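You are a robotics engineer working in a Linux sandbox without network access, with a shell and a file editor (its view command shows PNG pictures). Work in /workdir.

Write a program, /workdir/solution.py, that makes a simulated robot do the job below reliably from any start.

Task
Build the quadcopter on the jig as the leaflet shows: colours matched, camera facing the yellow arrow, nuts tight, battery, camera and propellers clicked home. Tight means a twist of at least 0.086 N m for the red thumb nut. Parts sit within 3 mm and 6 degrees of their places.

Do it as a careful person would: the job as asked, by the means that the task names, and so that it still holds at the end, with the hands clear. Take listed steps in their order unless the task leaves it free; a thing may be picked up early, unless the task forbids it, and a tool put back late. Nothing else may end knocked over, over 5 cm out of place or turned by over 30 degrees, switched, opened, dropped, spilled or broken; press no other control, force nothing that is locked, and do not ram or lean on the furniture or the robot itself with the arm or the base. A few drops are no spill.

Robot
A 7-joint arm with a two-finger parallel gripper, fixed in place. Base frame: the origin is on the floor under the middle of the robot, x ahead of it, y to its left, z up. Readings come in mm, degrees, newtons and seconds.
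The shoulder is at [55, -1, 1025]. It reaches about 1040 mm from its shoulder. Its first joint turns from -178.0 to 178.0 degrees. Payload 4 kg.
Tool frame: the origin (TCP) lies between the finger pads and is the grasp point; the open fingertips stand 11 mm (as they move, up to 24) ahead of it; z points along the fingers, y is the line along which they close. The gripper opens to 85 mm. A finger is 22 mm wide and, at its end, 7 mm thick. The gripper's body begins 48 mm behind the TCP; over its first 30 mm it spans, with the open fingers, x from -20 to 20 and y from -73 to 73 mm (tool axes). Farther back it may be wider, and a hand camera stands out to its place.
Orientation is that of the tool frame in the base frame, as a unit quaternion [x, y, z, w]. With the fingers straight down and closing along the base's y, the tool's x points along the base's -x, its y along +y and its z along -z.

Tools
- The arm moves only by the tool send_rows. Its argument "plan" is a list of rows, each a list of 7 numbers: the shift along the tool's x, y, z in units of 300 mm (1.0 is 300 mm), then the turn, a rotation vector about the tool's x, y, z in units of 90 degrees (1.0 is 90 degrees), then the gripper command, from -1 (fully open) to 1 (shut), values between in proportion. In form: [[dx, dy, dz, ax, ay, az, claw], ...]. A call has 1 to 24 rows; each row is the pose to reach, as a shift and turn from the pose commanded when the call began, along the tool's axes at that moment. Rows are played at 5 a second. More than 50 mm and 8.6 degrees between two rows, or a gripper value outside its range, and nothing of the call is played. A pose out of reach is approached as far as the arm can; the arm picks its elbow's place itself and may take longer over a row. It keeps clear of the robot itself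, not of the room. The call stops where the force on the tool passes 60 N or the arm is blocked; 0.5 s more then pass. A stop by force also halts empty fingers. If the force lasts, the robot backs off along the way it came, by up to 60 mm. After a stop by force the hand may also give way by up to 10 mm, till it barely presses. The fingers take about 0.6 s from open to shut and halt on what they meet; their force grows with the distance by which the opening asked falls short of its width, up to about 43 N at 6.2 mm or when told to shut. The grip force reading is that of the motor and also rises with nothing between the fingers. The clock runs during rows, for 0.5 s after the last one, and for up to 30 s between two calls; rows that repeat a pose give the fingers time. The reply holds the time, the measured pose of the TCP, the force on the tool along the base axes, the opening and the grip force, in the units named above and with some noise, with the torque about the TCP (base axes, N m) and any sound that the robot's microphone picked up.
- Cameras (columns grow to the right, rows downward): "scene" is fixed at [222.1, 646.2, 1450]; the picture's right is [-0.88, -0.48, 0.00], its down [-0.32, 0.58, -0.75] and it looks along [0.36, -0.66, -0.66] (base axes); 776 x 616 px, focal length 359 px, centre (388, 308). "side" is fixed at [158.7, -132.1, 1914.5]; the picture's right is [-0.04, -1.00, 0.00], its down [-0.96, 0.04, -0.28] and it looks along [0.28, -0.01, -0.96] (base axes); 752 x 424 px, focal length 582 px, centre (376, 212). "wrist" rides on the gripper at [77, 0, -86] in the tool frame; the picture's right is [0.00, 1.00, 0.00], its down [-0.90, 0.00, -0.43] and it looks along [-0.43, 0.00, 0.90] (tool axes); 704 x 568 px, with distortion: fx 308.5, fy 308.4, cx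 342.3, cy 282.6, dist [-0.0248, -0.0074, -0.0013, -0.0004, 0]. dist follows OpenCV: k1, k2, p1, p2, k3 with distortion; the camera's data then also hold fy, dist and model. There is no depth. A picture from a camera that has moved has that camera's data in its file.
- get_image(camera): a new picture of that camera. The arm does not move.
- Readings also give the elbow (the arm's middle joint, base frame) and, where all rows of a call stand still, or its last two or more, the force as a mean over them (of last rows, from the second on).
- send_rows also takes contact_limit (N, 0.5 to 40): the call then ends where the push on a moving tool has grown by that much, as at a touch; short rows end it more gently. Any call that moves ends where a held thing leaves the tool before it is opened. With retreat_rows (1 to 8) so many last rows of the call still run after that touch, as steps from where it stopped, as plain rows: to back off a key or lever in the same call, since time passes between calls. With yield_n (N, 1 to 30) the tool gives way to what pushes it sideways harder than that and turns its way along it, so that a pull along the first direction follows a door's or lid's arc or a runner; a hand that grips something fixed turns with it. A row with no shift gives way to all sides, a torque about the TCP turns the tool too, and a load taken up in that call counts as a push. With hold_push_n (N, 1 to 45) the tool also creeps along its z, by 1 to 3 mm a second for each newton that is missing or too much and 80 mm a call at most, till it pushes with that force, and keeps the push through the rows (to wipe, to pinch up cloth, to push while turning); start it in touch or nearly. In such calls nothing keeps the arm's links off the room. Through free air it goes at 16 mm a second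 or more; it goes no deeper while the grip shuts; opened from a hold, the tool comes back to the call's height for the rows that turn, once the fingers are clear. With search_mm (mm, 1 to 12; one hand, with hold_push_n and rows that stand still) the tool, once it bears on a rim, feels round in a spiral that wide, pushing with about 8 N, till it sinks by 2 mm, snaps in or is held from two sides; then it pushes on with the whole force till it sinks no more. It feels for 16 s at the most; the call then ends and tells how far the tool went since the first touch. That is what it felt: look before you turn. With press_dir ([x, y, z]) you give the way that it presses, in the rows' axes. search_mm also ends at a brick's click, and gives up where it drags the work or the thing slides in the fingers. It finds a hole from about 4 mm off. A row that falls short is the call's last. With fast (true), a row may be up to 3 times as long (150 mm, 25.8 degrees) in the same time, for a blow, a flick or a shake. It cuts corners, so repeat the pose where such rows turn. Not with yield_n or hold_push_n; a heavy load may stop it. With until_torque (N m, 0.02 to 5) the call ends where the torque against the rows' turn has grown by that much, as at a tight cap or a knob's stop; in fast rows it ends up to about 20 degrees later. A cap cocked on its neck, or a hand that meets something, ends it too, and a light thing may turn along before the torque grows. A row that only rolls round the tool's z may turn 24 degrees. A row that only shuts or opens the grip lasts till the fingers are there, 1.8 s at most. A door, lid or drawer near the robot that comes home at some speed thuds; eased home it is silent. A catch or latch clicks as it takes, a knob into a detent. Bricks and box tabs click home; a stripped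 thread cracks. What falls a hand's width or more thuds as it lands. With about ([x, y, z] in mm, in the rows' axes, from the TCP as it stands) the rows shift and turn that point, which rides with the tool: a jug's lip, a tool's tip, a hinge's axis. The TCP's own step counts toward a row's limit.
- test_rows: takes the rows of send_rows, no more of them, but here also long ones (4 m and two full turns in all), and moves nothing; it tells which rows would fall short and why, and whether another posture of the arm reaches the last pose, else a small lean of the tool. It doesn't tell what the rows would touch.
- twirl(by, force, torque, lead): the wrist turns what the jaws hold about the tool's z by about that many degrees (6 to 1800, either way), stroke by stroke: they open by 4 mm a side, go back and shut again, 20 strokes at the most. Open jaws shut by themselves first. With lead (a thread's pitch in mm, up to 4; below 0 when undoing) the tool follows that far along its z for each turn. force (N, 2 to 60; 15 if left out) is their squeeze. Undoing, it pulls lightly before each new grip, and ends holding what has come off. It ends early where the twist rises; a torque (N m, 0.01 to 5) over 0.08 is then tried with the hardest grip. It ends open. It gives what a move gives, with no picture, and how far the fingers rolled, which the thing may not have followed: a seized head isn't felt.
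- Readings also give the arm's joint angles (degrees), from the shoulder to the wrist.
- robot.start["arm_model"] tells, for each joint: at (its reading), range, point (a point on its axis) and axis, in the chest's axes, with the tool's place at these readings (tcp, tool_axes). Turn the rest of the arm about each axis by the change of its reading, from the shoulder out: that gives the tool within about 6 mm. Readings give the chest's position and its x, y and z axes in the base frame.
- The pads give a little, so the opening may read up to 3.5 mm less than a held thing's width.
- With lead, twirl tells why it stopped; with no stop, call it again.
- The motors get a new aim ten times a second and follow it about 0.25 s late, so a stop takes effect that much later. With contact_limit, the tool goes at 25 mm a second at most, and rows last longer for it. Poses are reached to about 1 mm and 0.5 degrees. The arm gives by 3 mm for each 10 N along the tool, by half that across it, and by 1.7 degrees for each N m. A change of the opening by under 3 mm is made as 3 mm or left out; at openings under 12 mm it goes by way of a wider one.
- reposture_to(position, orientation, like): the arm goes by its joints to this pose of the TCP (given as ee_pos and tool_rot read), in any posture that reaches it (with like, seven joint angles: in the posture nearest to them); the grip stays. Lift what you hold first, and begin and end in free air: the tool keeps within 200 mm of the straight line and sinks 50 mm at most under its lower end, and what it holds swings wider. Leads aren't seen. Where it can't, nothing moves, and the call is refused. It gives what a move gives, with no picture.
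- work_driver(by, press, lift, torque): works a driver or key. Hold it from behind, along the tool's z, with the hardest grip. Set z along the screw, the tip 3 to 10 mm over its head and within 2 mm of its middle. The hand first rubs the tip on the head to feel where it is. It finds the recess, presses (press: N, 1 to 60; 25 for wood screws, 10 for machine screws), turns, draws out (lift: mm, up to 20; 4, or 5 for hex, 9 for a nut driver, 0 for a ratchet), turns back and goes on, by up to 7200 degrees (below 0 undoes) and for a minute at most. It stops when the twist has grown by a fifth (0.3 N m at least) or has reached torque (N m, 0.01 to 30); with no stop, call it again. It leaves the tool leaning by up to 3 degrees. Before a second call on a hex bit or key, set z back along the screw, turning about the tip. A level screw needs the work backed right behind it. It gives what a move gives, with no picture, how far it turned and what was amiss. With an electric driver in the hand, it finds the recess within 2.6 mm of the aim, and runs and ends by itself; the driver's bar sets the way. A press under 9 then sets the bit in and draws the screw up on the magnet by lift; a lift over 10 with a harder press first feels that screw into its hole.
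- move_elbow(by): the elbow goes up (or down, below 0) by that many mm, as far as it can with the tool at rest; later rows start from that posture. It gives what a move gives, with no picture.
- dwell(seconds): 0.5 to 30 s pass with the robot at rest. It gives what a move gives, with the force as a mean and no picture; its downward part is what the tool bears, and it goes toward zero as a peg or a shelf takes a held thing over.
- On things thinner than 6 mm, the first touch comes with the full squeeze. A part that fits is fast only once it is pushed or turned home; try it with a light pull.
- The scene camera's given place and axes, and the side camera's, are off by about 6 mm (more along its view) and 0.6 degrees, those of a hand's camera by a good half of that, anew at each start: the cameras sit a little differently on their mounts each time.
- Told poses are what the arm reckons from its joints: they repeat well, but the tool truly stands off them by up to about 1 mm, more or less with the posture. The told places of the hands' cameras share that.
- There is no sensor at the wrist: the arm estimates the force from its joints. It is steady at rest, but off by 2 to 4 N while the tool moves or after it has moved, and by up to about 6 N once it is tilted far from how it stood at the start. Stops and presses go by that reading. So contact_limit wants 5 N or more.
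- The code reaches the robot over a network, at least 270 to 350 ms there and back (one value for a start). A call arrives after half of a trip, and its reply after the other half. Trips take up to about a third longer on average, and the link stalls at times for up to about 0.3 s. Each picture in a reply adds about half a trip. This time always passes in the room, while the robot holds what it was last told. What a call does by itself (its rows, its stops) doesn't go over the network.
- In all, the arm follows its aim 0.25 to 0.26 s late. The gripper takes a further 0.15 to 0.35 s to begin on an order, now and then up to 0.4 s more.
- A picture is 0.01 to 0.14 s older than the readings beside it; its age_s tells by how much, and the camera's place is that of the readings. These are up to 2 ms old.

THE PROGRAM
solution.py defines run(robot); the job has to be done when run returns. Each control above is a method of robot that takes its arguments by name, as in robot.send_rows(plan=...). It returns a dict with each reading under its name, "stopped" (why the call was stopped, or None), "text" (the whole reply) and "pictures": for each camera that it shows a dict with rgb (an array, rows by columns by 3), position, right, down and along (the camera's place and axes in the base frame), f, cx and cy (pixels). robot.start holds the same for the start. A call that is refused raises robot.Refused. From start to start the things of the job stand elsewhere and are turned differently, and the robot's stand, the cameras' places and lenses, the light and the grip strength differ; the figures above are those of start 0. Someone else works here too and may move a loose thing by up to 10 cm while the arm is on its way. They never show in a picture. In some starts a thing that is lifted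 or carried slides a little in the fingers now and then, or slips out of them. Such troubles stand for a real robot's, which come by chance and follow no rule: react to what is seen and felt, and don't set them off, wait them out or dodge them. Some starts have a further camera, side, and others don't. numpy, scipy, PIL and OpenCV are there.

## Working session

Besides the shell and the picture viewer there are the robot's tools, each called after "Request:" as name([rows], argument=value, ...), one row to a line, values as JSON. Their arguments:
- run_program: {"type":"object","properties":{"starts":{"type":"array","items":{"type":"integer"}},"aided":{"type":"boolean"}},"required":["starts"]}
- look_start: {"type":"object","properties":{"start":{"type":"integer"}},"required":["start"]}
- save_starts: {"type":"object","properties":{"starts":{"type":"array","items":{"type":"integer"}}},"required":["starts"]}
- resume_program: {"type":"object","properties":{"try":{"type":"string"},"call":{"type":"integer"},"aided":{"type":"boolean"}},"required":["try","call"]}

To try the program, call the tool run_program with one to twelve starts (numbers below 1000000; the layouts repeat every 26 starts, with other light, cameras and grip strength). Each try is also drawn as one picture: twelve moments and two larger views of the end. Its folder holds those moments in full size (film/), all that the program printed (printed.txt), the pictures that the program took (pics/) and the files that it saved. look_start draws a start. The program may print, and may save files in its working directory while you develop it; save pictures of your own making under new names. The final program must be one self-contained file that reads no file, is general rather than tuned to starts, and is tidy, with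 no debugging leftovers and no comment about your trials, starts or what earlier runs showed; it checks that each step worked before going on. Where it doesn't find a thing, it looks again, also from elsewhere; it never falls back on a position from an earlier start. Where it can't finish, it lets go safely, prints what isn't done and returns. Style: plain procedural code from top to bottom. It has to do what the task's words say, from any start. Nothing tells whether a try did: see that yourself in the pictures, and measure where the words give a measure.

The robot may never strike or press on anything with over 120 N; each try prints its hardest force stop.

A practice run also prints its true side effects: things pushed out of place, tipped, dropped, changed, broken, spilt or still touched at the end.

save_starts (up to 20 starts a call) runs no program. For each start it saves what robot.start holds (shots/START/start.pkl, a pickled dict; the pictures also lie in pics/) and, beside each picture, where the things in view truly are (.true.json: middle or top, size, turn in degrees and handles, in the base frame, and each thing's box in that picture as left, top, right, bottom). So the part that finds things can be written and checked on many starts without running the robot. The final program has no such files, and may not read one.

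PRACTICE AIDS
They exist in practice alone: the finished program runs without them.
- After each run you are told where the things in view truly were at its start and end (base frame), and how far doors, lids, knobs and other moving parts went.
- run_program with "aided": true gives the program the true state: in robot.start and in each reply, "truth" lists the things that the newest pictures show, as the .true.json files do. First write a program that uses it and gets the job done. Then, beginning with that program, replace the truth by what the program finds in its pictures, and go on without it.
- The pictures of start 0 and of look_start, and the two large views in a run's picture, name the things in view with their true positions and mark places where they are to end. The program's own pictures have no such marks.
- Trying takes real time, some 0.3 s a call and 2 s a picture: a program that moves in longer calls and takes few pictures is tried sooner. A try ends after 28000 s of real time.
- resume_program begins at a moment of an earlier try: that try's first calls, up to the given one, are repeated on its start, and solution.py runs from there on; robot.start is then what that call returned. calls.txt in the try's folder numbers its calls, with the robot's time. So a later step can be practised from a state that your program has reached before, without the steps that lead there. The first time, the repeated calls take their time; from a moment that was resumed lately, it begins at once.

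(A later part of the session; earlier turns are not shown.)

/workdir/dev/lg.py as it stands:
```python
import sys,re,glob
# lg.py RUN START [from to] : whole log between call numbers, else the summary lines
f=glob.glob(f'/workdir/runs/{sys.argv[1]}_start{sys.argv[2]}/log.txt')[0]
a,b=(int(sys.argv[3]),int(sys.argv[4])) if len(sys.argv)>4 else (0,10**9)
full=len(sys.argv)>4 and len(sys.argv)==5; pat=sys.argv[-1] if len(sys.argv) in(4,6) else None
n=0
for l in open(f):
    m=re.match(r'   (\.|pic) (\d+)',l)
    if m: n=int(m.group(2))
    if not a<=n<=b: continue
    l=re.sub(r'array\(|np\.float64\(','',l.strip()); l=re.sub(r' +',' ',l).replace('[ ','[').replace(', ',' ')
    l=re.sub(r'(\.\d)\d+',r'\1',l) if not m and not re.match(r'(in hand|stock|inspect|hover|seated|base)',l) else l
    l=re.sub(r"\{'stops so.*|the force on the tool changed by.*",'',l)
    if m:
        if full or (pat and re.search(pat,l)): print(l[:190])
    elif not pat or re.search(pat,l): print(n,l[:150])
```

```bash
cd /workdir && python dev/lg.py 029 146 "TRUTH|PROP|TROUBLE|turn_over|topple|lowered|press<|slide" | head -80
```

```text
65 lowered plate [-0.1 -0.3 -0.1 -0.0 -0.0 -0. ]
92 lowered green arm [-0.3 0.2 -0.0 0.2 -0.1 -0.1]
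109 TROUBLE the orange arm has moved
136 lowered orange arm [-0.6 0.0 -0.2 0.1 -0.0 -0.2]
169 slide orange propeller ([694.6 166.1 771.1]) 0 [-12.8 -29.6  -0. ]))
. 171 set_gap<touch_top<slide_away 330.1 [694.4 166.5 811.4] F [-1.0 -0.5 -0.6] gap 0.0 37.6 q [15 60 1 52 -1 69 1]
. 174 press<slide_away<_try 336.3 [695.6 166.6 772.6] F [-1.9 -1.9 7.9] gap 0.0 36.6 q [15 62 1 53 -1 64 1]
. 175 press<slide_away<_try 338.5 [684.7 139.6 772.5] F [1.7 1.3 6.8] gap 0.0 36.5 q [12 60 0 60 -1 60 3]
. 176 slide_away<_try 339.6 [681.7 136.8 789.6] F [-0.5 -1.2 -1.5] gap 0.0 37.7 q [12 58 0 59 -1 62 3]
176 TRUTH orange two [([740.0 32.0 764.0] -42.0 0) ([684.0 140.0 744.0] 31.0 0)]
202 TRUTH orange two [([740.0 32.0 764.0] -42.0 0) ([690.0 163.0 744.0] 46.0 0)]
228 TRUTH orange two [([740.0 32.0 764.0] -42.0 0) ([690.0 171.0 744.0] 46.0 0)]
258 TRUTH orange two [([740.0 32.0 764.0] -42.0 0) ([690.0 170.0 744.0] -134.0 0)]
284 TRUTH orange two [([740.0 32.0 764.0] -42.0 0) ([690.0 171.0 744.0] -133.0 0)]
313 TRUTH orange two [([740.0 32.0 764.0] -42.0 0) ([690.0 171.0 744.0] 46.0 0)]
339 TRUTH orange two [([740.0 32.0 764.0] -42.0 0) ([690.0 171.0 744.0] 46.0 0)]
366 lowered orange propeller [0.0 0.1 0.8 0.2 -0.0 -0.1 ]
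. 367 press<click_home<fit_part 645.1 [535.1 209.1 812.9] F [-1.4 -3.2 11.2] gap 11.9 46.7 q [17 44 -11 89 10 48 59]
. 368 press<click_home<fit_part 648.0 [535.2 209.0 811.7] F [-5.2 -4.9 21.5] gap 11.9 46.6 q [17 44 -11 89 10 48 59] {'heard': 'snap'}
377 TRUTH orange two [([740.0 32.0 764.0] -42.0 0) ([535.0 210.0 791.0] -89.0 0)]
377 PROP True False
401 lowered green propeller [0.2 0.5 1.5 0.1 -0.2 0.0]
. 408 press<click_home<fit_part 714.1 [415.2 329.6 819.0] F [-7.1 -7.7 22.9] gap 6.9 0.1 q [42 39 -1 96 1 44 -1] {'heard': 'snap'}
417 TRUTH green two [([704.0 -13.0 764.0] -35.0 0) ([415.0 330.0 791.0] -1.0 0)]
```

```bash
cd /workdir && python dev/lg.py 029 146 177 232 | cut -c1-170; grep -h "tilt\|tipped" -r runs/026_start*/log.txt 2>/dev/null | head -5; grep -n "truth_of" -A8 src/f_motion.py | head -30
```

```text
. 178 set_gap<look_at<inspect 341.9 [682.0 137.1 790.0] F [-1.1 -0.4 -0.8] gap 84.8 0.1 q [12 58 0 59 0 62 3]
. 179 elbow_up_along<travel 343.9 [654.4 79.8 845.9] F [-2.0 -2.2 -3.2] gap 84.8 0.0 q [6 42 -1 84 -1 41 6]
pic 180
. 181 elbow_up_along<travel 346.4 [631.1 187.5 844.8] F [-0.8 -1.5 -1.5] gap 84.8 0.0 q [20 42 2 84 0 42 -6]
pic 182
182 inspect orange propeller 0.82 ([-0.56 -0.58 1.23]) [684.14 139.02 744.89]) [-0. 0. 1.]))
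182 plan orange propeller inf 1500 None
182 plan orange propeller inf 1500 None
182 plan orange propeller 0.0 1484 ((0 0 0) 2.5 0 0 0 6.5) 0.0) -90)
. 183 elbow_up_along<travel 349.9 [684.2 138.8 805.7] F [-0.6 -0.9 -1.1] gap 84.8 0.1 q [11 58 -3 57 3 65 16]
pic 184
184 hover orange propeller 0.91 [0.01 0.08 -0.89 -0. 0. 0.2 ] [-0.01 0.03 -0. -0. 0. -0.03]
. 185 set_gap<pick_up<take 352.5 [684.1 139.1 806.1] F [-0.6 -0.9 -1.1] gap 23.1 0.0 q [11 58 -3 57 3 65 16]
. 186 move<pick_up 353.6 [684.7 139.6 804.2] F [-0.1 -0.1 -0.9] gap 23.1 0.0 q [11 58 -4 57 3 65 16]
. 187 feel_to<pick_up 356.4 [684.0 138.9 764.9] F [-0.4 -0.1 -2.0] gap 23.1 0.1 q [11 61 -3 59 3 60 16]
. 188 set_gap<pick_up<take 357.9 [684.2 139.0 765.4] F [-0.2 -0.4 -1.7] gap 12.5 47.0 q [11 61 -3 59 3 60 16]
188 grip orange propeller -0.3 12.5 14.1 [0.0 -0.1 0.1 0.0 0.1 -0.0]
pic 189
189 hold orange propeller 0.8 [0.0 -0.0 -0. 0. -0. 0.9] ([0.0 -0.0 -0.  0.  -0.  1. ]) 0.8)
. 190 feel_to<pick_up 360.1 [684.9 138.7 780.2] F [-1.0 -0.2 -1.2] gap 11.9 47.1 q [11 60 -3 58 3 62 16]
. 191 move<pick_up 361.3 [683.7 138.7 795.0] F [-0.8 -0.1 -2.5] gap 11.9 46.5 q [11 59 -4 58 3 64 16]
. 192 elbow_up_along<travel 363.3 [690.8 162.1 790.8] F [-1.8 -0.6 -0.3] gap 11.9 46.7 q [12 61 -7 54 6 65 28]
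pic 193
193 in hand orange propeller 0.98 [0. -0. 0. -0. -0. -0.]
193 in hand orange propeller 0.98 [0.01 -0.02 0.14 0.01 -0.18 -0.05]
193 in hand orange propeller 0.98 [0.01 -0.02 0.15 0.01 -0.18 -0.05]
. 194 move<put_down 365.1 [689.6 162.0 784.4] F [-2.8 -1.4 -0.9] gap 11.9 46.8 q [12 61 -7 55 6 64 28]
. 195 feel_to<put_down 367.2 [690.2 162.4 765.2] F [-0.6 -2.9 1.0] gap 11.9 47.0 q [12 63 -6 55 6 62 28]
. 196 set_gap<let_go<put_down 368.7 [690.2 162.8 764.7] F [-1.3 -1.0 -1.5] gap 23.1 0.0 q [12 63 -6 55 6 62 28]
. 197 draw_back<let_go 370.6 [689.8 162.1 802.7] F [-0.7 -0.6 -1.1] gap 23.1 0.1 q [12 60 -7 54 6 66 28]
. 198 set_gap<look_at<inspect 373.0 [690.5 162.0 804.4] F [-0.5 -0.3 -0.8] gap 85.1 0.1 q [12 60 -7 54 6 67 28]
. 199 elbow_up_along<travel 375.6 [662.8 101.0 847.2] F [-0.9 -2.0 -0.5] gap 85.1 0.1 q [8 44 -1 81 -1 44 6]
pic 200
. 201 elbow_up_along<travel 378.1 [634.5 209.3 845.7] F [-0.2 -1.8 -2.0] gap 85.1 0.2 q [21 44 2 81 0 44 -6]
pic 202
202 inspect orange propeller 0.87 ([-0.02 0.01 -0.35]) [690.28 162.53 743.45]) [0. 0. 1.]))
202 TRUTH orange two [([740.0 32.0 764.0] -42.0 0) ([690.0 163.0 744.0] 46.0 0)]
. 204 set_gap<look_at<inspect 381.1 [634.6 208.8 845.8] F [-0.3 -1.8 -1.8] gap 85.1 0.0 q [21 44 2 81 0 44 -6]
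. 205 elbow_up_along<travel 382.7 [635.9 207.7 845.6] F [-0.5 -1.8 -1.7] gap 85.1 0.0 q [21 44 1 81 0 44 -6]
pic 206
. 207 elbow_up_along<travel 385.1 [661.8 101.7 845.5] F [-1.1 -1.4 -0.5] gap 85.1 0.1 q [8 44 -1 82 0 42 6]
pic 208
208 inspect orange propeller 0.87 ([0.49 0.05 1.78]) [690.77 162.57 745.23]) [-0. -0. 1.]))
208 plan orange propeller inf 1500 None
208 plan orange propeller inf 1500 None
208 plan orange propeller 0.0 1468 ((0 0 0) 2.5 0 0 0 6.5) 0.0) -90)
. 209 elbow_up_along<travel 389.4 [691.5 162.5 806.9] F [0.1 -0.3 -0.5] gap 85.1 0.2 q [12 60 -7 53 7 68 28]
pic 210
210 hover orange propeller 0.91 [-0.16 -0.24 -1.23 -0. 0. 0.07] [-0.12 -0.07 0. -0. 0. -0.1 ]
. 211 set_gap<pick_up<take 392.2 [691.3 162.4 806.8] F [0.0 -0.2 -0.6] gap 22.8 0.0 q [12 60 -7 53 7 67 28]
. 212 move<pick_up 393.2 [690.2 162.2 803.4] F [-0.1 0.5 -0.9] gap 22.8 0.1 q [12 60 -7 54 7 67 27]
. 213 feel_to<pick_up 396.1 [690.4 162.5 765.2] F [-0.9 -1.4 -2.1] gap 22.8 0.2 q [12 63 -7 55 7 63 27]
. 214 set_gap<pick_up<take 397.6 [690.5 162.5 765.7] F [-0.8 -1.4 -1.8] gap 12.5 46.9 q [12 63 -7 55 7 63 27]
214 grip orange propeller -0.0 12.5 14.1 [0.0 0.2 0.4 -0.0 0.1 -0.1]
pic 215
215 hold orange propeller 0.8 [0.0 -0.0 -0. 0. -0. 0.2] ([0.0 -0.0 -0.  0.  -0.  0.2]) 0.9)
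. 216 feel_to<pick_up 399.8 [690.8 162.3 780.0] F [0.2 -0.1 -1.1] gap 12.5 46.6 q [12 62 -7 54 7 64 27]
. 217 move<pick_up 401.1 [690.1 162.2 795.4] F [-1.5 0.1 -0.4] gap 12.5 47.0 q [12 60 -7 54 7 66 27]
. 218 elbow_up_along<travel 402.6 [691.0 170.4 791.0] F [-0.3 -1.4 -0.9] gap 12.5 46.6 q [12 61 -7 53 7 66 27]
pic 219
219 in hand orange propeller 1.0 [0. 0. -0. -0. -0. 0.]
219 in hand orange propeller 1.0 [0.08 -0.01 0.14 0. -0.24 0.03]
219 in hand orange propeller 1.0 [0.08 -0.01 0.14 0. -0.24 0.03]
. 220 move<put_down 404.2 [690.1 170.0 785.4] F [0.3 -1.1 1.2] gap 12.5 47.6 q [12 62 -7 54 7 65 27]
. 221 feel_to<put_down 406.3 [690.6 170.7 765.7] F [0.2 -1.2 2.9] gap 12.5 46.7 q [12 63 -7 54 7 63 27]
. 222 set_gap<let_go<put_down 407.8 [690.6 171.2 764.8] F [-1.3 -0.3 3.2] gap 23.1 0.2 q [12 63 -7 54 7 63 27]
. 223 draw_back<let_go 409.1 [690.3 170.9 804.7] F [0.2 -1.7 -1.9] gap 23.1 0.1 q [12 60 -7 53 7 67 27]
. 224 set_gap<look_at<inspect 411.2 [690.0 171.1 804.4] F [0.1 -1.8 -1.5] gap 85.1 0.0 q [12 60 -7 53 7 67 27]
. 225 elbow_up_along<travel 413.7 [663.1 108.9 845.4] F [-1.4 -0.4 -1.0] gap 85.1 0.1 q [9 44 -2 81 0 43 6]
pic 226
. 227 elbow_up_along<travel 416.3 [633.9 215.7 844.0] F [-1.4 -0.9 -0.4] gap 85.1 0.1 q [22 44 1 81 1 43 -6]
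pic 228
228 inspect orange propeller 0.84 ([-0.07 -0.31 -0.02]) [690.42 170.38 743.98]) [0. 0. 1.]))
228 TRUTH orange two [([740.0 32.0 764.0] -42.0 0) ([690.0 171.0 744.0] 46.0 0)]
. 230 set_gap<look_at<inspect 419.4 [634.1 215.6 844.5] F [-0.7 -1.1 -0.1] gap 85.1 0.1 q [22 44 1 81 1 43 -6]
. 231 elbow_up_along<travel 420.9 [634.3 215.7 845.7] F [-1.0 -1.8 -0.5] gap 85.1 0.1 q [22 44 1 81 1 44 -6]
pic 232
```

```bash
cd /workdir && grep -l "propeller isn't home" runs/02[3-6]*/log.txt; for f in $(grep -l "propeller isn't home" runs/02[3-6]*/log.txt); do echo $f; grep -c "propeller isn't home" $f; done; ls runs/026_start130; grep -h "TRUTH\|truth" runs/027_start41/log.txt | head
```

```text
runs/026_start136/log.txt
runs/026_start146/log.txt
runs/026_start136/log.txt
3
runs/026_start146/log.txt
8
calls.txt
film
film.png
log.txt
pics
printed.txt
solution.py
state.pkl
```

```bash
cd /workdir && cat src/h_planning.py; sed -n 1,60p dev/r_drops.py
```

```text
# ---------------------------------------------------------------- choosing a grip

LEAST_BITE = 3.2  # mm of a face that the pads must cover, or it springs out of them
FITS = ((9.0, 2.5, 0.0), (5.0, 0.5, 2.0))  # how much wider the fingers open, room beside them, cost


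def askew(grip):
    """The grip as it stands before the fingers shut."""
    return dict(grip, tool=grip["skew"] @ grip["tool"])


def slanted(thing):
    """Grips on flat faces with the hand turned about the vertical: the thing swings round, or is held by its corners."""
    up, grips = thing["pose"][2, :3], []
    for grip, angle in itertools.product(thing["kind"]["grips"], (-30, -20, -10, 10, 20, 30)):
        if grip["flat"] and grip["tool"][:3, 2] @ up < -0.5:
            pivot, slant = pose(grip["centre"]), np.radians(abs(angle))
            grips.append(dict(grip, skew=pivot @ turn(*angle * up) @ inverse(pivot), cost=grip["cost"] + abs(angle) / 6,
                              slack=(grip["gap"] + 22 * np.sin(slant)) / np.cos(slant) - grip["gap"]))
    return grips


def clash(thing, grip, P, obstacles):
    """What is in the hand's way when it takes or leaves the thing at pose P: a thing, "table" or None."""
    tool = P @ grip["tool"]
    wide, shut = hand_shape(round(grip["open"]), grip["room"]), hand_shape(round(grip["gap"]), grip["room"])
    if lowest(shut, tool) < TABLE + 0.7:
        return "table"
    for shape, T, more in ((wide, tool, [dict(thing, pose=P)]), (shut, tool, []), (wide, tool @ shift(z=-15), []),
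                           (hand_shape(round(OPEN)), tool @ shift(z=-HOVER), []), (shut, lifted(tool, 25), [])):
        hit = in_the_way(shape, T, more + obstacles, 0.7)
        if hit:
            return hit
    return None


def over_it(thing, P, obstacles, heights, room):
    """A loose thing that is in the way when the thing goes straight up from P."""
    loose = [t for t in obstacles if not t["placed"]]
    return next(filter(None, (in_the_way(thing["kind"]["shape"], lifted(P, h), loose, room) for h in heights)), None)


def wood_risk(job, thing, grip, maps):
    """The cost of fingertips that go down over the wooden racks and rests."""
    half, reach = grip["open"] / 2, tip_reach(grip["gap"])
    tips = [(x, side * y, reach) for x in (-12, 0, 12) for y in (grip["gap"] / 2 + 1, half + 8) for side in (-1, 1)]
    points = apply(thing["pose"] @ grip["tool"], tips)
    risky = (points[:, 2] < TABLE + 18.5) & (np.abs(apply(inverse(job.jig["pose"]), points)[:, :2]).max(axis=1) > 126)
    for view, values in maps:
        risky &= ~(sample(values, project(view, apply(inverse(view["pose"]), points))) < 0.5)
    lie = levelled(thing["kind"], thing["pose"])[1]
    under = apply(lie["pose"] @ grip["tool"], tips)[:, 2] < 0.3
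    return 3.0 * risky.any() + 4.0 * (risky & under).any()


def plan_grip(job, thing, grips, goals, obstacles, steepest):
    """The best grip that suits both where the thing lies and one of the goals, with that goal; or None."""
    P, held = thing["pose"], np.array([grip["tool"] for grip in grips])
    tools = [P @ np.array([grip["skew"] for grip in grips]) @ held] + [goal @ held for goal in goals]
    leans = np.degrees(np.arccos(np.clip([-T[:, 2, 2] for T in tools], -1, 1)))
    again = sum((np.linalg.norm((tools[0] - T)[:, :3, 3], axis=1) < 20) & ((tools[0] * T)[:, :3, :3].sum(axis=(1, 2)) > 2.8)
                for T in thing["tried"])
    costs = np.array([grip["cost"] for grip in grips]) + 2.5 * again + leans[0] / 30 + leans[1:] / 12
    costs[(leans[0] > 56) | (leans[1:] > steepest)] = np.inf
    maps = [(view, paint_map(view, "wood")) for view in thing["views"]]

    @functools.lru_cache(maxsize=None)
    def strain(place, index):
        T = tools[place][index]
        if not all(reachable(job, U) for U in (T, T @ shift(z=-HOVER))) or not reachable(job, lifted(T, 30), 0.5):
            return np.inf
        joints = joints_for(job, T)[0]
        return (joints[6] / 150) ** 2 + max(24 - joints[5], joints[5] - 90, 0) / 8

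    def variant(index, fit, back):
        grip = grips[index]
        return dict(grip, tool=grip["tool"] @ shift(z=-back), bite=grip["bite"] - back, room=fit[1],
                    open=min(grip["gap"] + grip["slack"] + fit[0], OPEN))

    @functools.lru_cache(maxsize=None)
    def taking(*choice):
        grip = askew(variant(*choice))
        return np.inf if clash(thing, grip, P, obstacles) else wood_risk(job, thing, grip, maps)

    best, least, budget, useless = None, np.inf, 1500, set()
    for g, index in zip(*np.unravel_index(np.argsort(costs, axis=None), costs.shape)):
        if costs[g, index] >= least or budget < 0:
            break
        bite = grips[index]["bite"]
        backs = np.linspace(0, bite - max(LEAST_BITE + 0.8, 0.45 * bite), 7)
        if index in useless or strain(0, index) == np.inf or taking(index, FITS[1], backs[-1]) == np.inf:
            useless.add(index)
        if index in useless or strain(g + 1, index) == np.inf:
            continue
        budget -= 1
        hit = clash(thing, variant(index, FITS[1], backs[-1]), goals[g], obstacles)
        if hit == "table":
            useless.add(index)
        if hit:
            continue
        for fit, back in itertools.product(FITS, backs):
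            cost = costs[g, index] + strain(0, index) + strain(g + 1, index) + fit[2] + 3 * back / bite
            if cost < least and cost + taking(index, fit, back) < least and not clash(thing, variant(index, fit, back), goals[g], obstacles):
                best, least = (variant(index, fit, back), goals[g]), cost + taking(index, fit, back)
    log("plan", thing["name"], least, budget, best and (best[0]["centre"], best[0]["room"], round(lean_of(P @ askew(best[0])["tool"])), round(lean_of(best[1] @ best[0]["tool"])), round(apart(best[0]["skew"], UPRIGHT)[1]), round(best[0]["bite"], 1), apply(inverse(best[0]["tool"]), best[0]["centre"])[0].round(), round(heading(best[0]["tool"][:3, 1]))))  #D
    return best


def handy(job, T):
    """Whether a thing at this pose stands upright, or lies so that the hand can lean over it from either end."""
    ends = [pose(T[:3, 3]) @ turn(z=heading(T[:3, 2]) + end) @ turn(y=-45) @ turn(x=180) for end in (0, 180)]
    return abs(T[2, 2]) > 0.5 or all(reachable(job, lifted(U, 15), 1.3) for U in ends)


def bare_table(job, thing, slack):
    """Spots where the thing could lie, what each costs in room and reach, and a tree of all that isn't bare table."""
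    points = patch(job.bench, -600, 600, -400, 300, 6)
    bare = shown(job.survey, [paint_map(view, "white") for view in job.survey], points) > 0.7
    taken = [apply(t["pose"], t["kind"]["shape"]["rim"]) for t in others(job, thing)]
    tree = cKDTree(np.vstack([points[~bare]] + taken)[:, :2])
    spots = points[bare]
    room = tree.query(spots[:, :2])[0]
    radius = np.linalg.norm((spots - job.shoulder)[:, :2], axis=1)
    costs = (np.linalg.norm(spots - thing["pose"][:3, 3], axis=1) / 6 + np.linalg.norm(spots - job.jig["pose"][:3, 3], axis=1) / 8
             + 3 * np.maximum(0.5 * thing["kind"]["shape"]["radius"] + 50 - room, 0) + 3 * np.maximum(np.abs(radius - 545) - slack, 0))
    return spots, costs, tree


def parking_places(job, thing, lie):
    """Poses on bare table, well within reach, for a thing that has to be put down."""
    spots, costs, tree = bare_table(job, thing, 110 if lie["pose"][2, 2] > 0.5 else 45)
    places = []
    for _ in range(4):
        spot = spots[costs.argmin()]
        costs[np.linalg.norm(spots - spot, axis=1) < 70] = np.inf
        poses = [pose(spot) @ turn(z=yaw) @ lie["pose"] for yaw in range(0, 360, 15)]
        places += [T for T in poses if handy(job, T) and tree.query(apply(T, thing["kind"]["shape"]["corners"])[:, :2])[0].min() > 12]
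    return places


def on_edge(thing, goal, tilt, fall):
    """The goal tipped back towards the way the thing lies now, so that it comes to rest by itself."""
    tipped = nudged(goal, np.r_[0, 0, 0, tilt * np.cross(goal[:3, :3] @ thing["pose"][2, :3], UP)])
    return lifted(tipped, TABLE + fall - lowest(thing["kind"]["shape"], tipped))


def on_top(job, thing, gap):
    """The tool's poses that have the fingertips on the middle of the thing's top, the upright ones first."""
    P, rest, hand = thing["pose"], others(job, thing), hand_shape(gap)
    top = P[:3, 3] + UP * (99 - cast(thing["kind"]["shape"], 99 * P[2, :3], -P[2:3, :3])[0][0])
    tools = []
    for lean, yaw in itertools.product((0, 15, 30, 45), (0, 180, 90, 270, 45, 135, 225, 315)):
        T = turn(z=heading(top - job.shoulder)) @ turn(y=-lean) @ turn(z=yaw) @ turn(x=180)
        tips = apply(T, hand["corners"])
        tools.append(pose(top - tips[tips[:, 2] < tips[:, 2].min() + 0.1].mean(axis=0)) @ T)
    return [T for T in tools if reachable(job, T) and reachable(job, T @ shift(z=-HOVER))
            and not any(in_the_way(hand, T @ shift(z=-back), rest, 0.2) for back in (0, 20))]


def plan_slide(job, thing):
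    """The tool's pose with the shut fingertips on top of the thing, and the shift that takes it to a freer place; or None."""
    P, shape, rest, hand, tools = thing["pose"], thing["kind"]["shape"], others(job, thing), hand_shape(0), on_top(job, thing, 0)
    spots, costs, tree = bare_table(job, thing, 110)
    shifts = (spots - P[:3, 3]) * (1, 1, 0)
    lengths = np.linalg.norm(shifts, axis=1)
    costs += job.chance.uniform(0, 15, len(costs)) + np.where(np.abs(lengths - 80) < 55, lengths / 2, np.inf)
    for index in np.argsort(costs)[:np.isfinite(costs).sum()]:
        steps = [pose(shifts[index] * share + 2 * UP) for share in np.linspace(0, 1, int(lengths[index] / 7))[1:]]
        points = apply(steps[-1] @ P, shape["corners"])
        if tree.query(points[:, :2])[0].min() > 5 and not any(in_the_way(shape, S @ P, rest, -0.5) for S in steps):
            for T in tools:
                if reachable(job, steps[-1] @ T) and not any(in_the_way(hand, S @ T, rest, 2.0) for S in steps):
                    return T, pose(shifts[index])
    return None
# test harness: lets go of some carried parts on the way, to exercise the recovery
import sys as _sys
_rows_for, _DROPS = rows_for, {}
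def rows_for(job, path):
    rows = _rows_for(job, path)
    f = _sys._getframe(2)
    if job.held and f.f_code.co_name == 'travel' and len(rows) >= 5 and f.f_back.f_code.co_name == 'line_up':
        rng = _DROPS.setdefault('rng', np.random.default_rng(int(abs(job.robot.start['ee_pos'][0]) * 10 + abs(job.camera[0, 3]) * 1000)))
        if id(job.held) not in _DROPS and rng.random() < 0.33:
            _DROPS[id(job.held)] = 1
            k = rng.integers(0, len(rows) - 3)
            for r in rows[k:k + 3]: r[6] = float(1 - 2 * min(job.gap + 12, OPEN) / OPEN)
            log('DROP', job.held['name'], k, len(rows), (path[k] @ job.in_hand)[:3, 3], apply(inverse(job.jig['pose']), (path[k] @ job.in_hand)[:3, 3]))
    return rows
```

```bash
cd /workdir && python dev/lg.py 026 136 "DROP|TROUBLE|lowered .* prop|press<click|STEP.*prop|searched|seated .*prop" | cut -c1-190 | tail -42; echo; python dev/lg.py 026 146 "DROP|TROUBLE|lowered .* prop|STEP.*prop|searched|seated .*prop" | cut -c1-170 | tail -36; python dev/lg.py 027 41 "TRUTH|NUT" | head -5
```

```text
. 611 press<click_home<fit_part 1802.9 [434.2 205.5 807.2] F [-2.4 -5.1 33.6] gap 28.5 38.2 q [20 49 18 94 -43 72 -23] {'heard': 'snap'}
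641 DROP green propeller 4 14 [580.4 78.1 824.0] [-209.5 45.2 74.0]
643 TROUBLE the green propeller slipped out of the fingers
671 TROUBLE the green propeller isn't where it was
691 DROP green propeller 7 16 [598.6 153.0 824.7] [-169.4 -20.6 74.8]
693 TROUBLE the green propeller slipped out of the fingers
721 TROUBLE the green propeller isn't where it was
773 lowered green propeller [0.2 -0.0 0.6 0.3 -0.1 0.1]
. 774 press<click_home<fit_part 2074.4 [345.0 259.7 812.1] F [1.2 -1.7 11.7] gap 12.3 37.9 q [44 31 3 117 -3 32 -41]
. 775 press<click_home<fit_part 2077.3 [344.7 259.3 811.1] F [-1.3 -4.6 22.3] gap 12.3 37.3 q [44 31 3 117 -3 32 -41] {'heard': 'snap'}
783 seated green propeller 0.86 [-0.02 0. -0.29 0. 0.02 -0.14]
783 STEP 13 green propeller (2648 190)
802 DROP orange propeller 10 18 [685.4 74.8 805.1] [-286.1 -26.6 55.1]
804 TROUBLE the orange propeller slipped out of the fingers
830 TROUBLE the part doesn't sit in the fingers as it should
852 TROUBLE the part doesn't sit in the fingers as it should
873 TROUBLE the part doesn't sit in the fingers as it should
894 TROUBLE the part doesn't sit in the fingers as it should
920 lowered orange propeller [0. 0.0 -0.2 0.0 0.0 0.0]
. 921 press<click_home<fit_part 2327.3 [465.0 138.8 813.2] F [-0.3 -2.4 11.8] gap 12.3 38.2 q [7 36 -17 108 16 38 56]
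. 922 press<click_home<fit_part 2330.2 [465.4 138.6 813.2] F [-2.7 -3.8 22.3] gap 12.3 37.7 q [7 36 -17 108 16 38 56]
. 923 press<click_home<fit_part 2333.1 [465.3 138.9 812.3] F [-4.8 -5.2 32.7] gap 12.3 37.8 q [7 36 -17 108 16 38 56]
. 924 press<click_home<fit_part 2336.1 [465.3 138.9 812.3] F [-8.1 -6.7 45.6] gap 12.3 37.4 q [7 36 -17 108 16 38 56]
929 TROUBLE the orange propeller isn't home
953 lowered orange propeller [0.2 -0.2 -0.0 -0.0 -0.0 -0.2]
. 954 press<click_home<fit_part 2384.0 [465.7 138.5 812.0] F [-0.7 -2.8 12.5] gap 12.3 38.0 q [6 36 -18 108 17 39 54]
. 955 press<click_home<fit_part 2386.9 [465.8 138.5 811.9] F [-2.9 -3.7 21.2] gap 12.3 37.5 q [6 36 -18 108 17 39 54]
. 956 press<click_home<fit_part 2389.9 [465.8 138.5 811.9] F [-6.1 -5.1 33.9] gap 12.3 37.1 q [6 36 -18 108 17 39 54]
. 957 press<click_home<fit_part 2392.8 [465.7 138.5 811.9] F [-8.9 -6.2 44.4] gap 12.3 37.8 q [6 36 -18 108 17 38 54]
962 TROUBLE the orange propeller isn't home
982 TROUBLE the part doesn't sit in the fingers as it should
1008 lowered orange propeller [0.1 0.2 0.3 0.0 -0.0 0.0]
. 1009 press<click_home<fit_part 2478.1 [465.8 138.9 812.6] F [-0.3 -2.3 12.2] gap 12.0 37.8 q [9 36 -14 108 13 38 58]
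. 1010 press<click_home<fit_part 2481.0 [465.8 138.9 812.6] F [-3.3 -3.3 22.6] gap 12.0 37.7 q [9 36 -14 108 13 38 58]
. 1011 press<click_home<fit_part 2484.0 [465.8 138.9 812.4] F [-6.0 -4.2 33.0] gap 12.0 37.7 q [9 36 -14 108 13 38 58]
. 1012 press<click_home<fit_part 2486.9 [465.8 138.9 812.2] F [-9.3 -5.5 46.0] gap 12.0 38.3 q [9 36 -14 108 13 38 58]
1017 TROUBLE the orange propeller isn't home
1038 TROUBLE the part doesn't sit in the fingers as it should
1059 TROUBLE the part doesn't sit in the fingers as it should
1080 TROUBLE the part doesn't sit in the fingers as it should
1101 TROUBLE the part doesn't sit in the fingers as it should
1122 TROUBLE the part doesn't sit in the fingers as it should

143 DROP green arm 2 18 [184.7 604.7 800.2] [442.7 51.2 50.5]
145 TROUBLE the green arm slipped out of the fingers
168 TROUBLE the green arm isn't where it was
247 DROP orange arm 0 9 [301.2 472.1 800.1] [266.5 62.9 50.4]
249 TROUBLE the orange arm slipped out of the fingers
311 DROP deck 1 8 [699.4 304.7 820.0] [-133.5 -99.8 70.2]
313 TROUBLE the deck slipped out of the fingers
594 searched camera [-0.8 -1.8 1.9 1.2 -0.8 1.2 ]
633 lowered green propeller [0.5 0.3 1.5 0.2 -0.0 0.0]
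642 seated green propeller 0.88 [-0.06 0. 0.59 0. 0.01 0.19]
642 STEP 13 green propeller (2423 234)
661 DROP orange propeller 1 18 [771.1 84.7 804.7] [-339.7 5.2 54.8]
663 TROUBLE the orange propeller slipped out of the fingers
690 TROUBLE the orange propeller isn't where it was
710 DROP orange propeller 5 18 [710.1 82.4 807.8] [-298.1 50.0 58.0]
712 TROUBLE the orange propeller slipped out of the fingers
737 TROUBLE the part doesn't sit in the fingers as it should
763 lowered orange propeller [-0.3 -0.0 -0.3 0.1 -0.0 -0.2]
773 TROUBLE the orange propeller isn't home
793 TROUBLE the part doesn't sit in the fingers as it should
823 lowered orange propeller [-0.4 -0.2 10.6 0.0 -0.1 0.0]
824 searched orange propeller [-1.2 -2.3 0.4 0.9 -0.5 0.1]
834 TROUBLE the orange propeller isn't home
858 lowered orange propeller [0.0 0.5 0.0 0.0 -0.0 -0.0]
868 TROUBLE the orange propeller isn't home
890 TROUBLE the part doesn't sit in the fingers as it should
916 lowered orange propeller [0.2 -0.0 0.3 0.0 -0.0 -0.1]
925 TROUBLE the orange propeller isn't home
954 lowered orange propeller [-0.3 -0.2 0.4 -0.0 -0.0 0.2]
964 TROUBLE the orange propeller isn't home
988 lowered orange propeller [-0.0 -0.1 0.1 0. -0.1 -0.1]
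998 TROUBLE the orange propeller isn't home
1025 lowered orange propeller [0.1 -0.1 -0.5 0.0 0.0 -0.0]
1035 TROUBLE the orange propeller isn't home
1059 lowered orange propeller [0.0 0.0 0.3 0.0 -0.0 0.0]
1069 TROUBLE the orange propeller isn't home
49 NUT 0 -1.0 [288.9 245.4 746.6]
72 NUT 1 0.0 [402.9 450. 747.9]
97 NUT 2 1.0 [451.9 388.3 747.1]
123 NUT 3 0.0 [426.4 452.2 748.4]
147 NUT 4 -1.0 [475.1 387.5 748.0]
```

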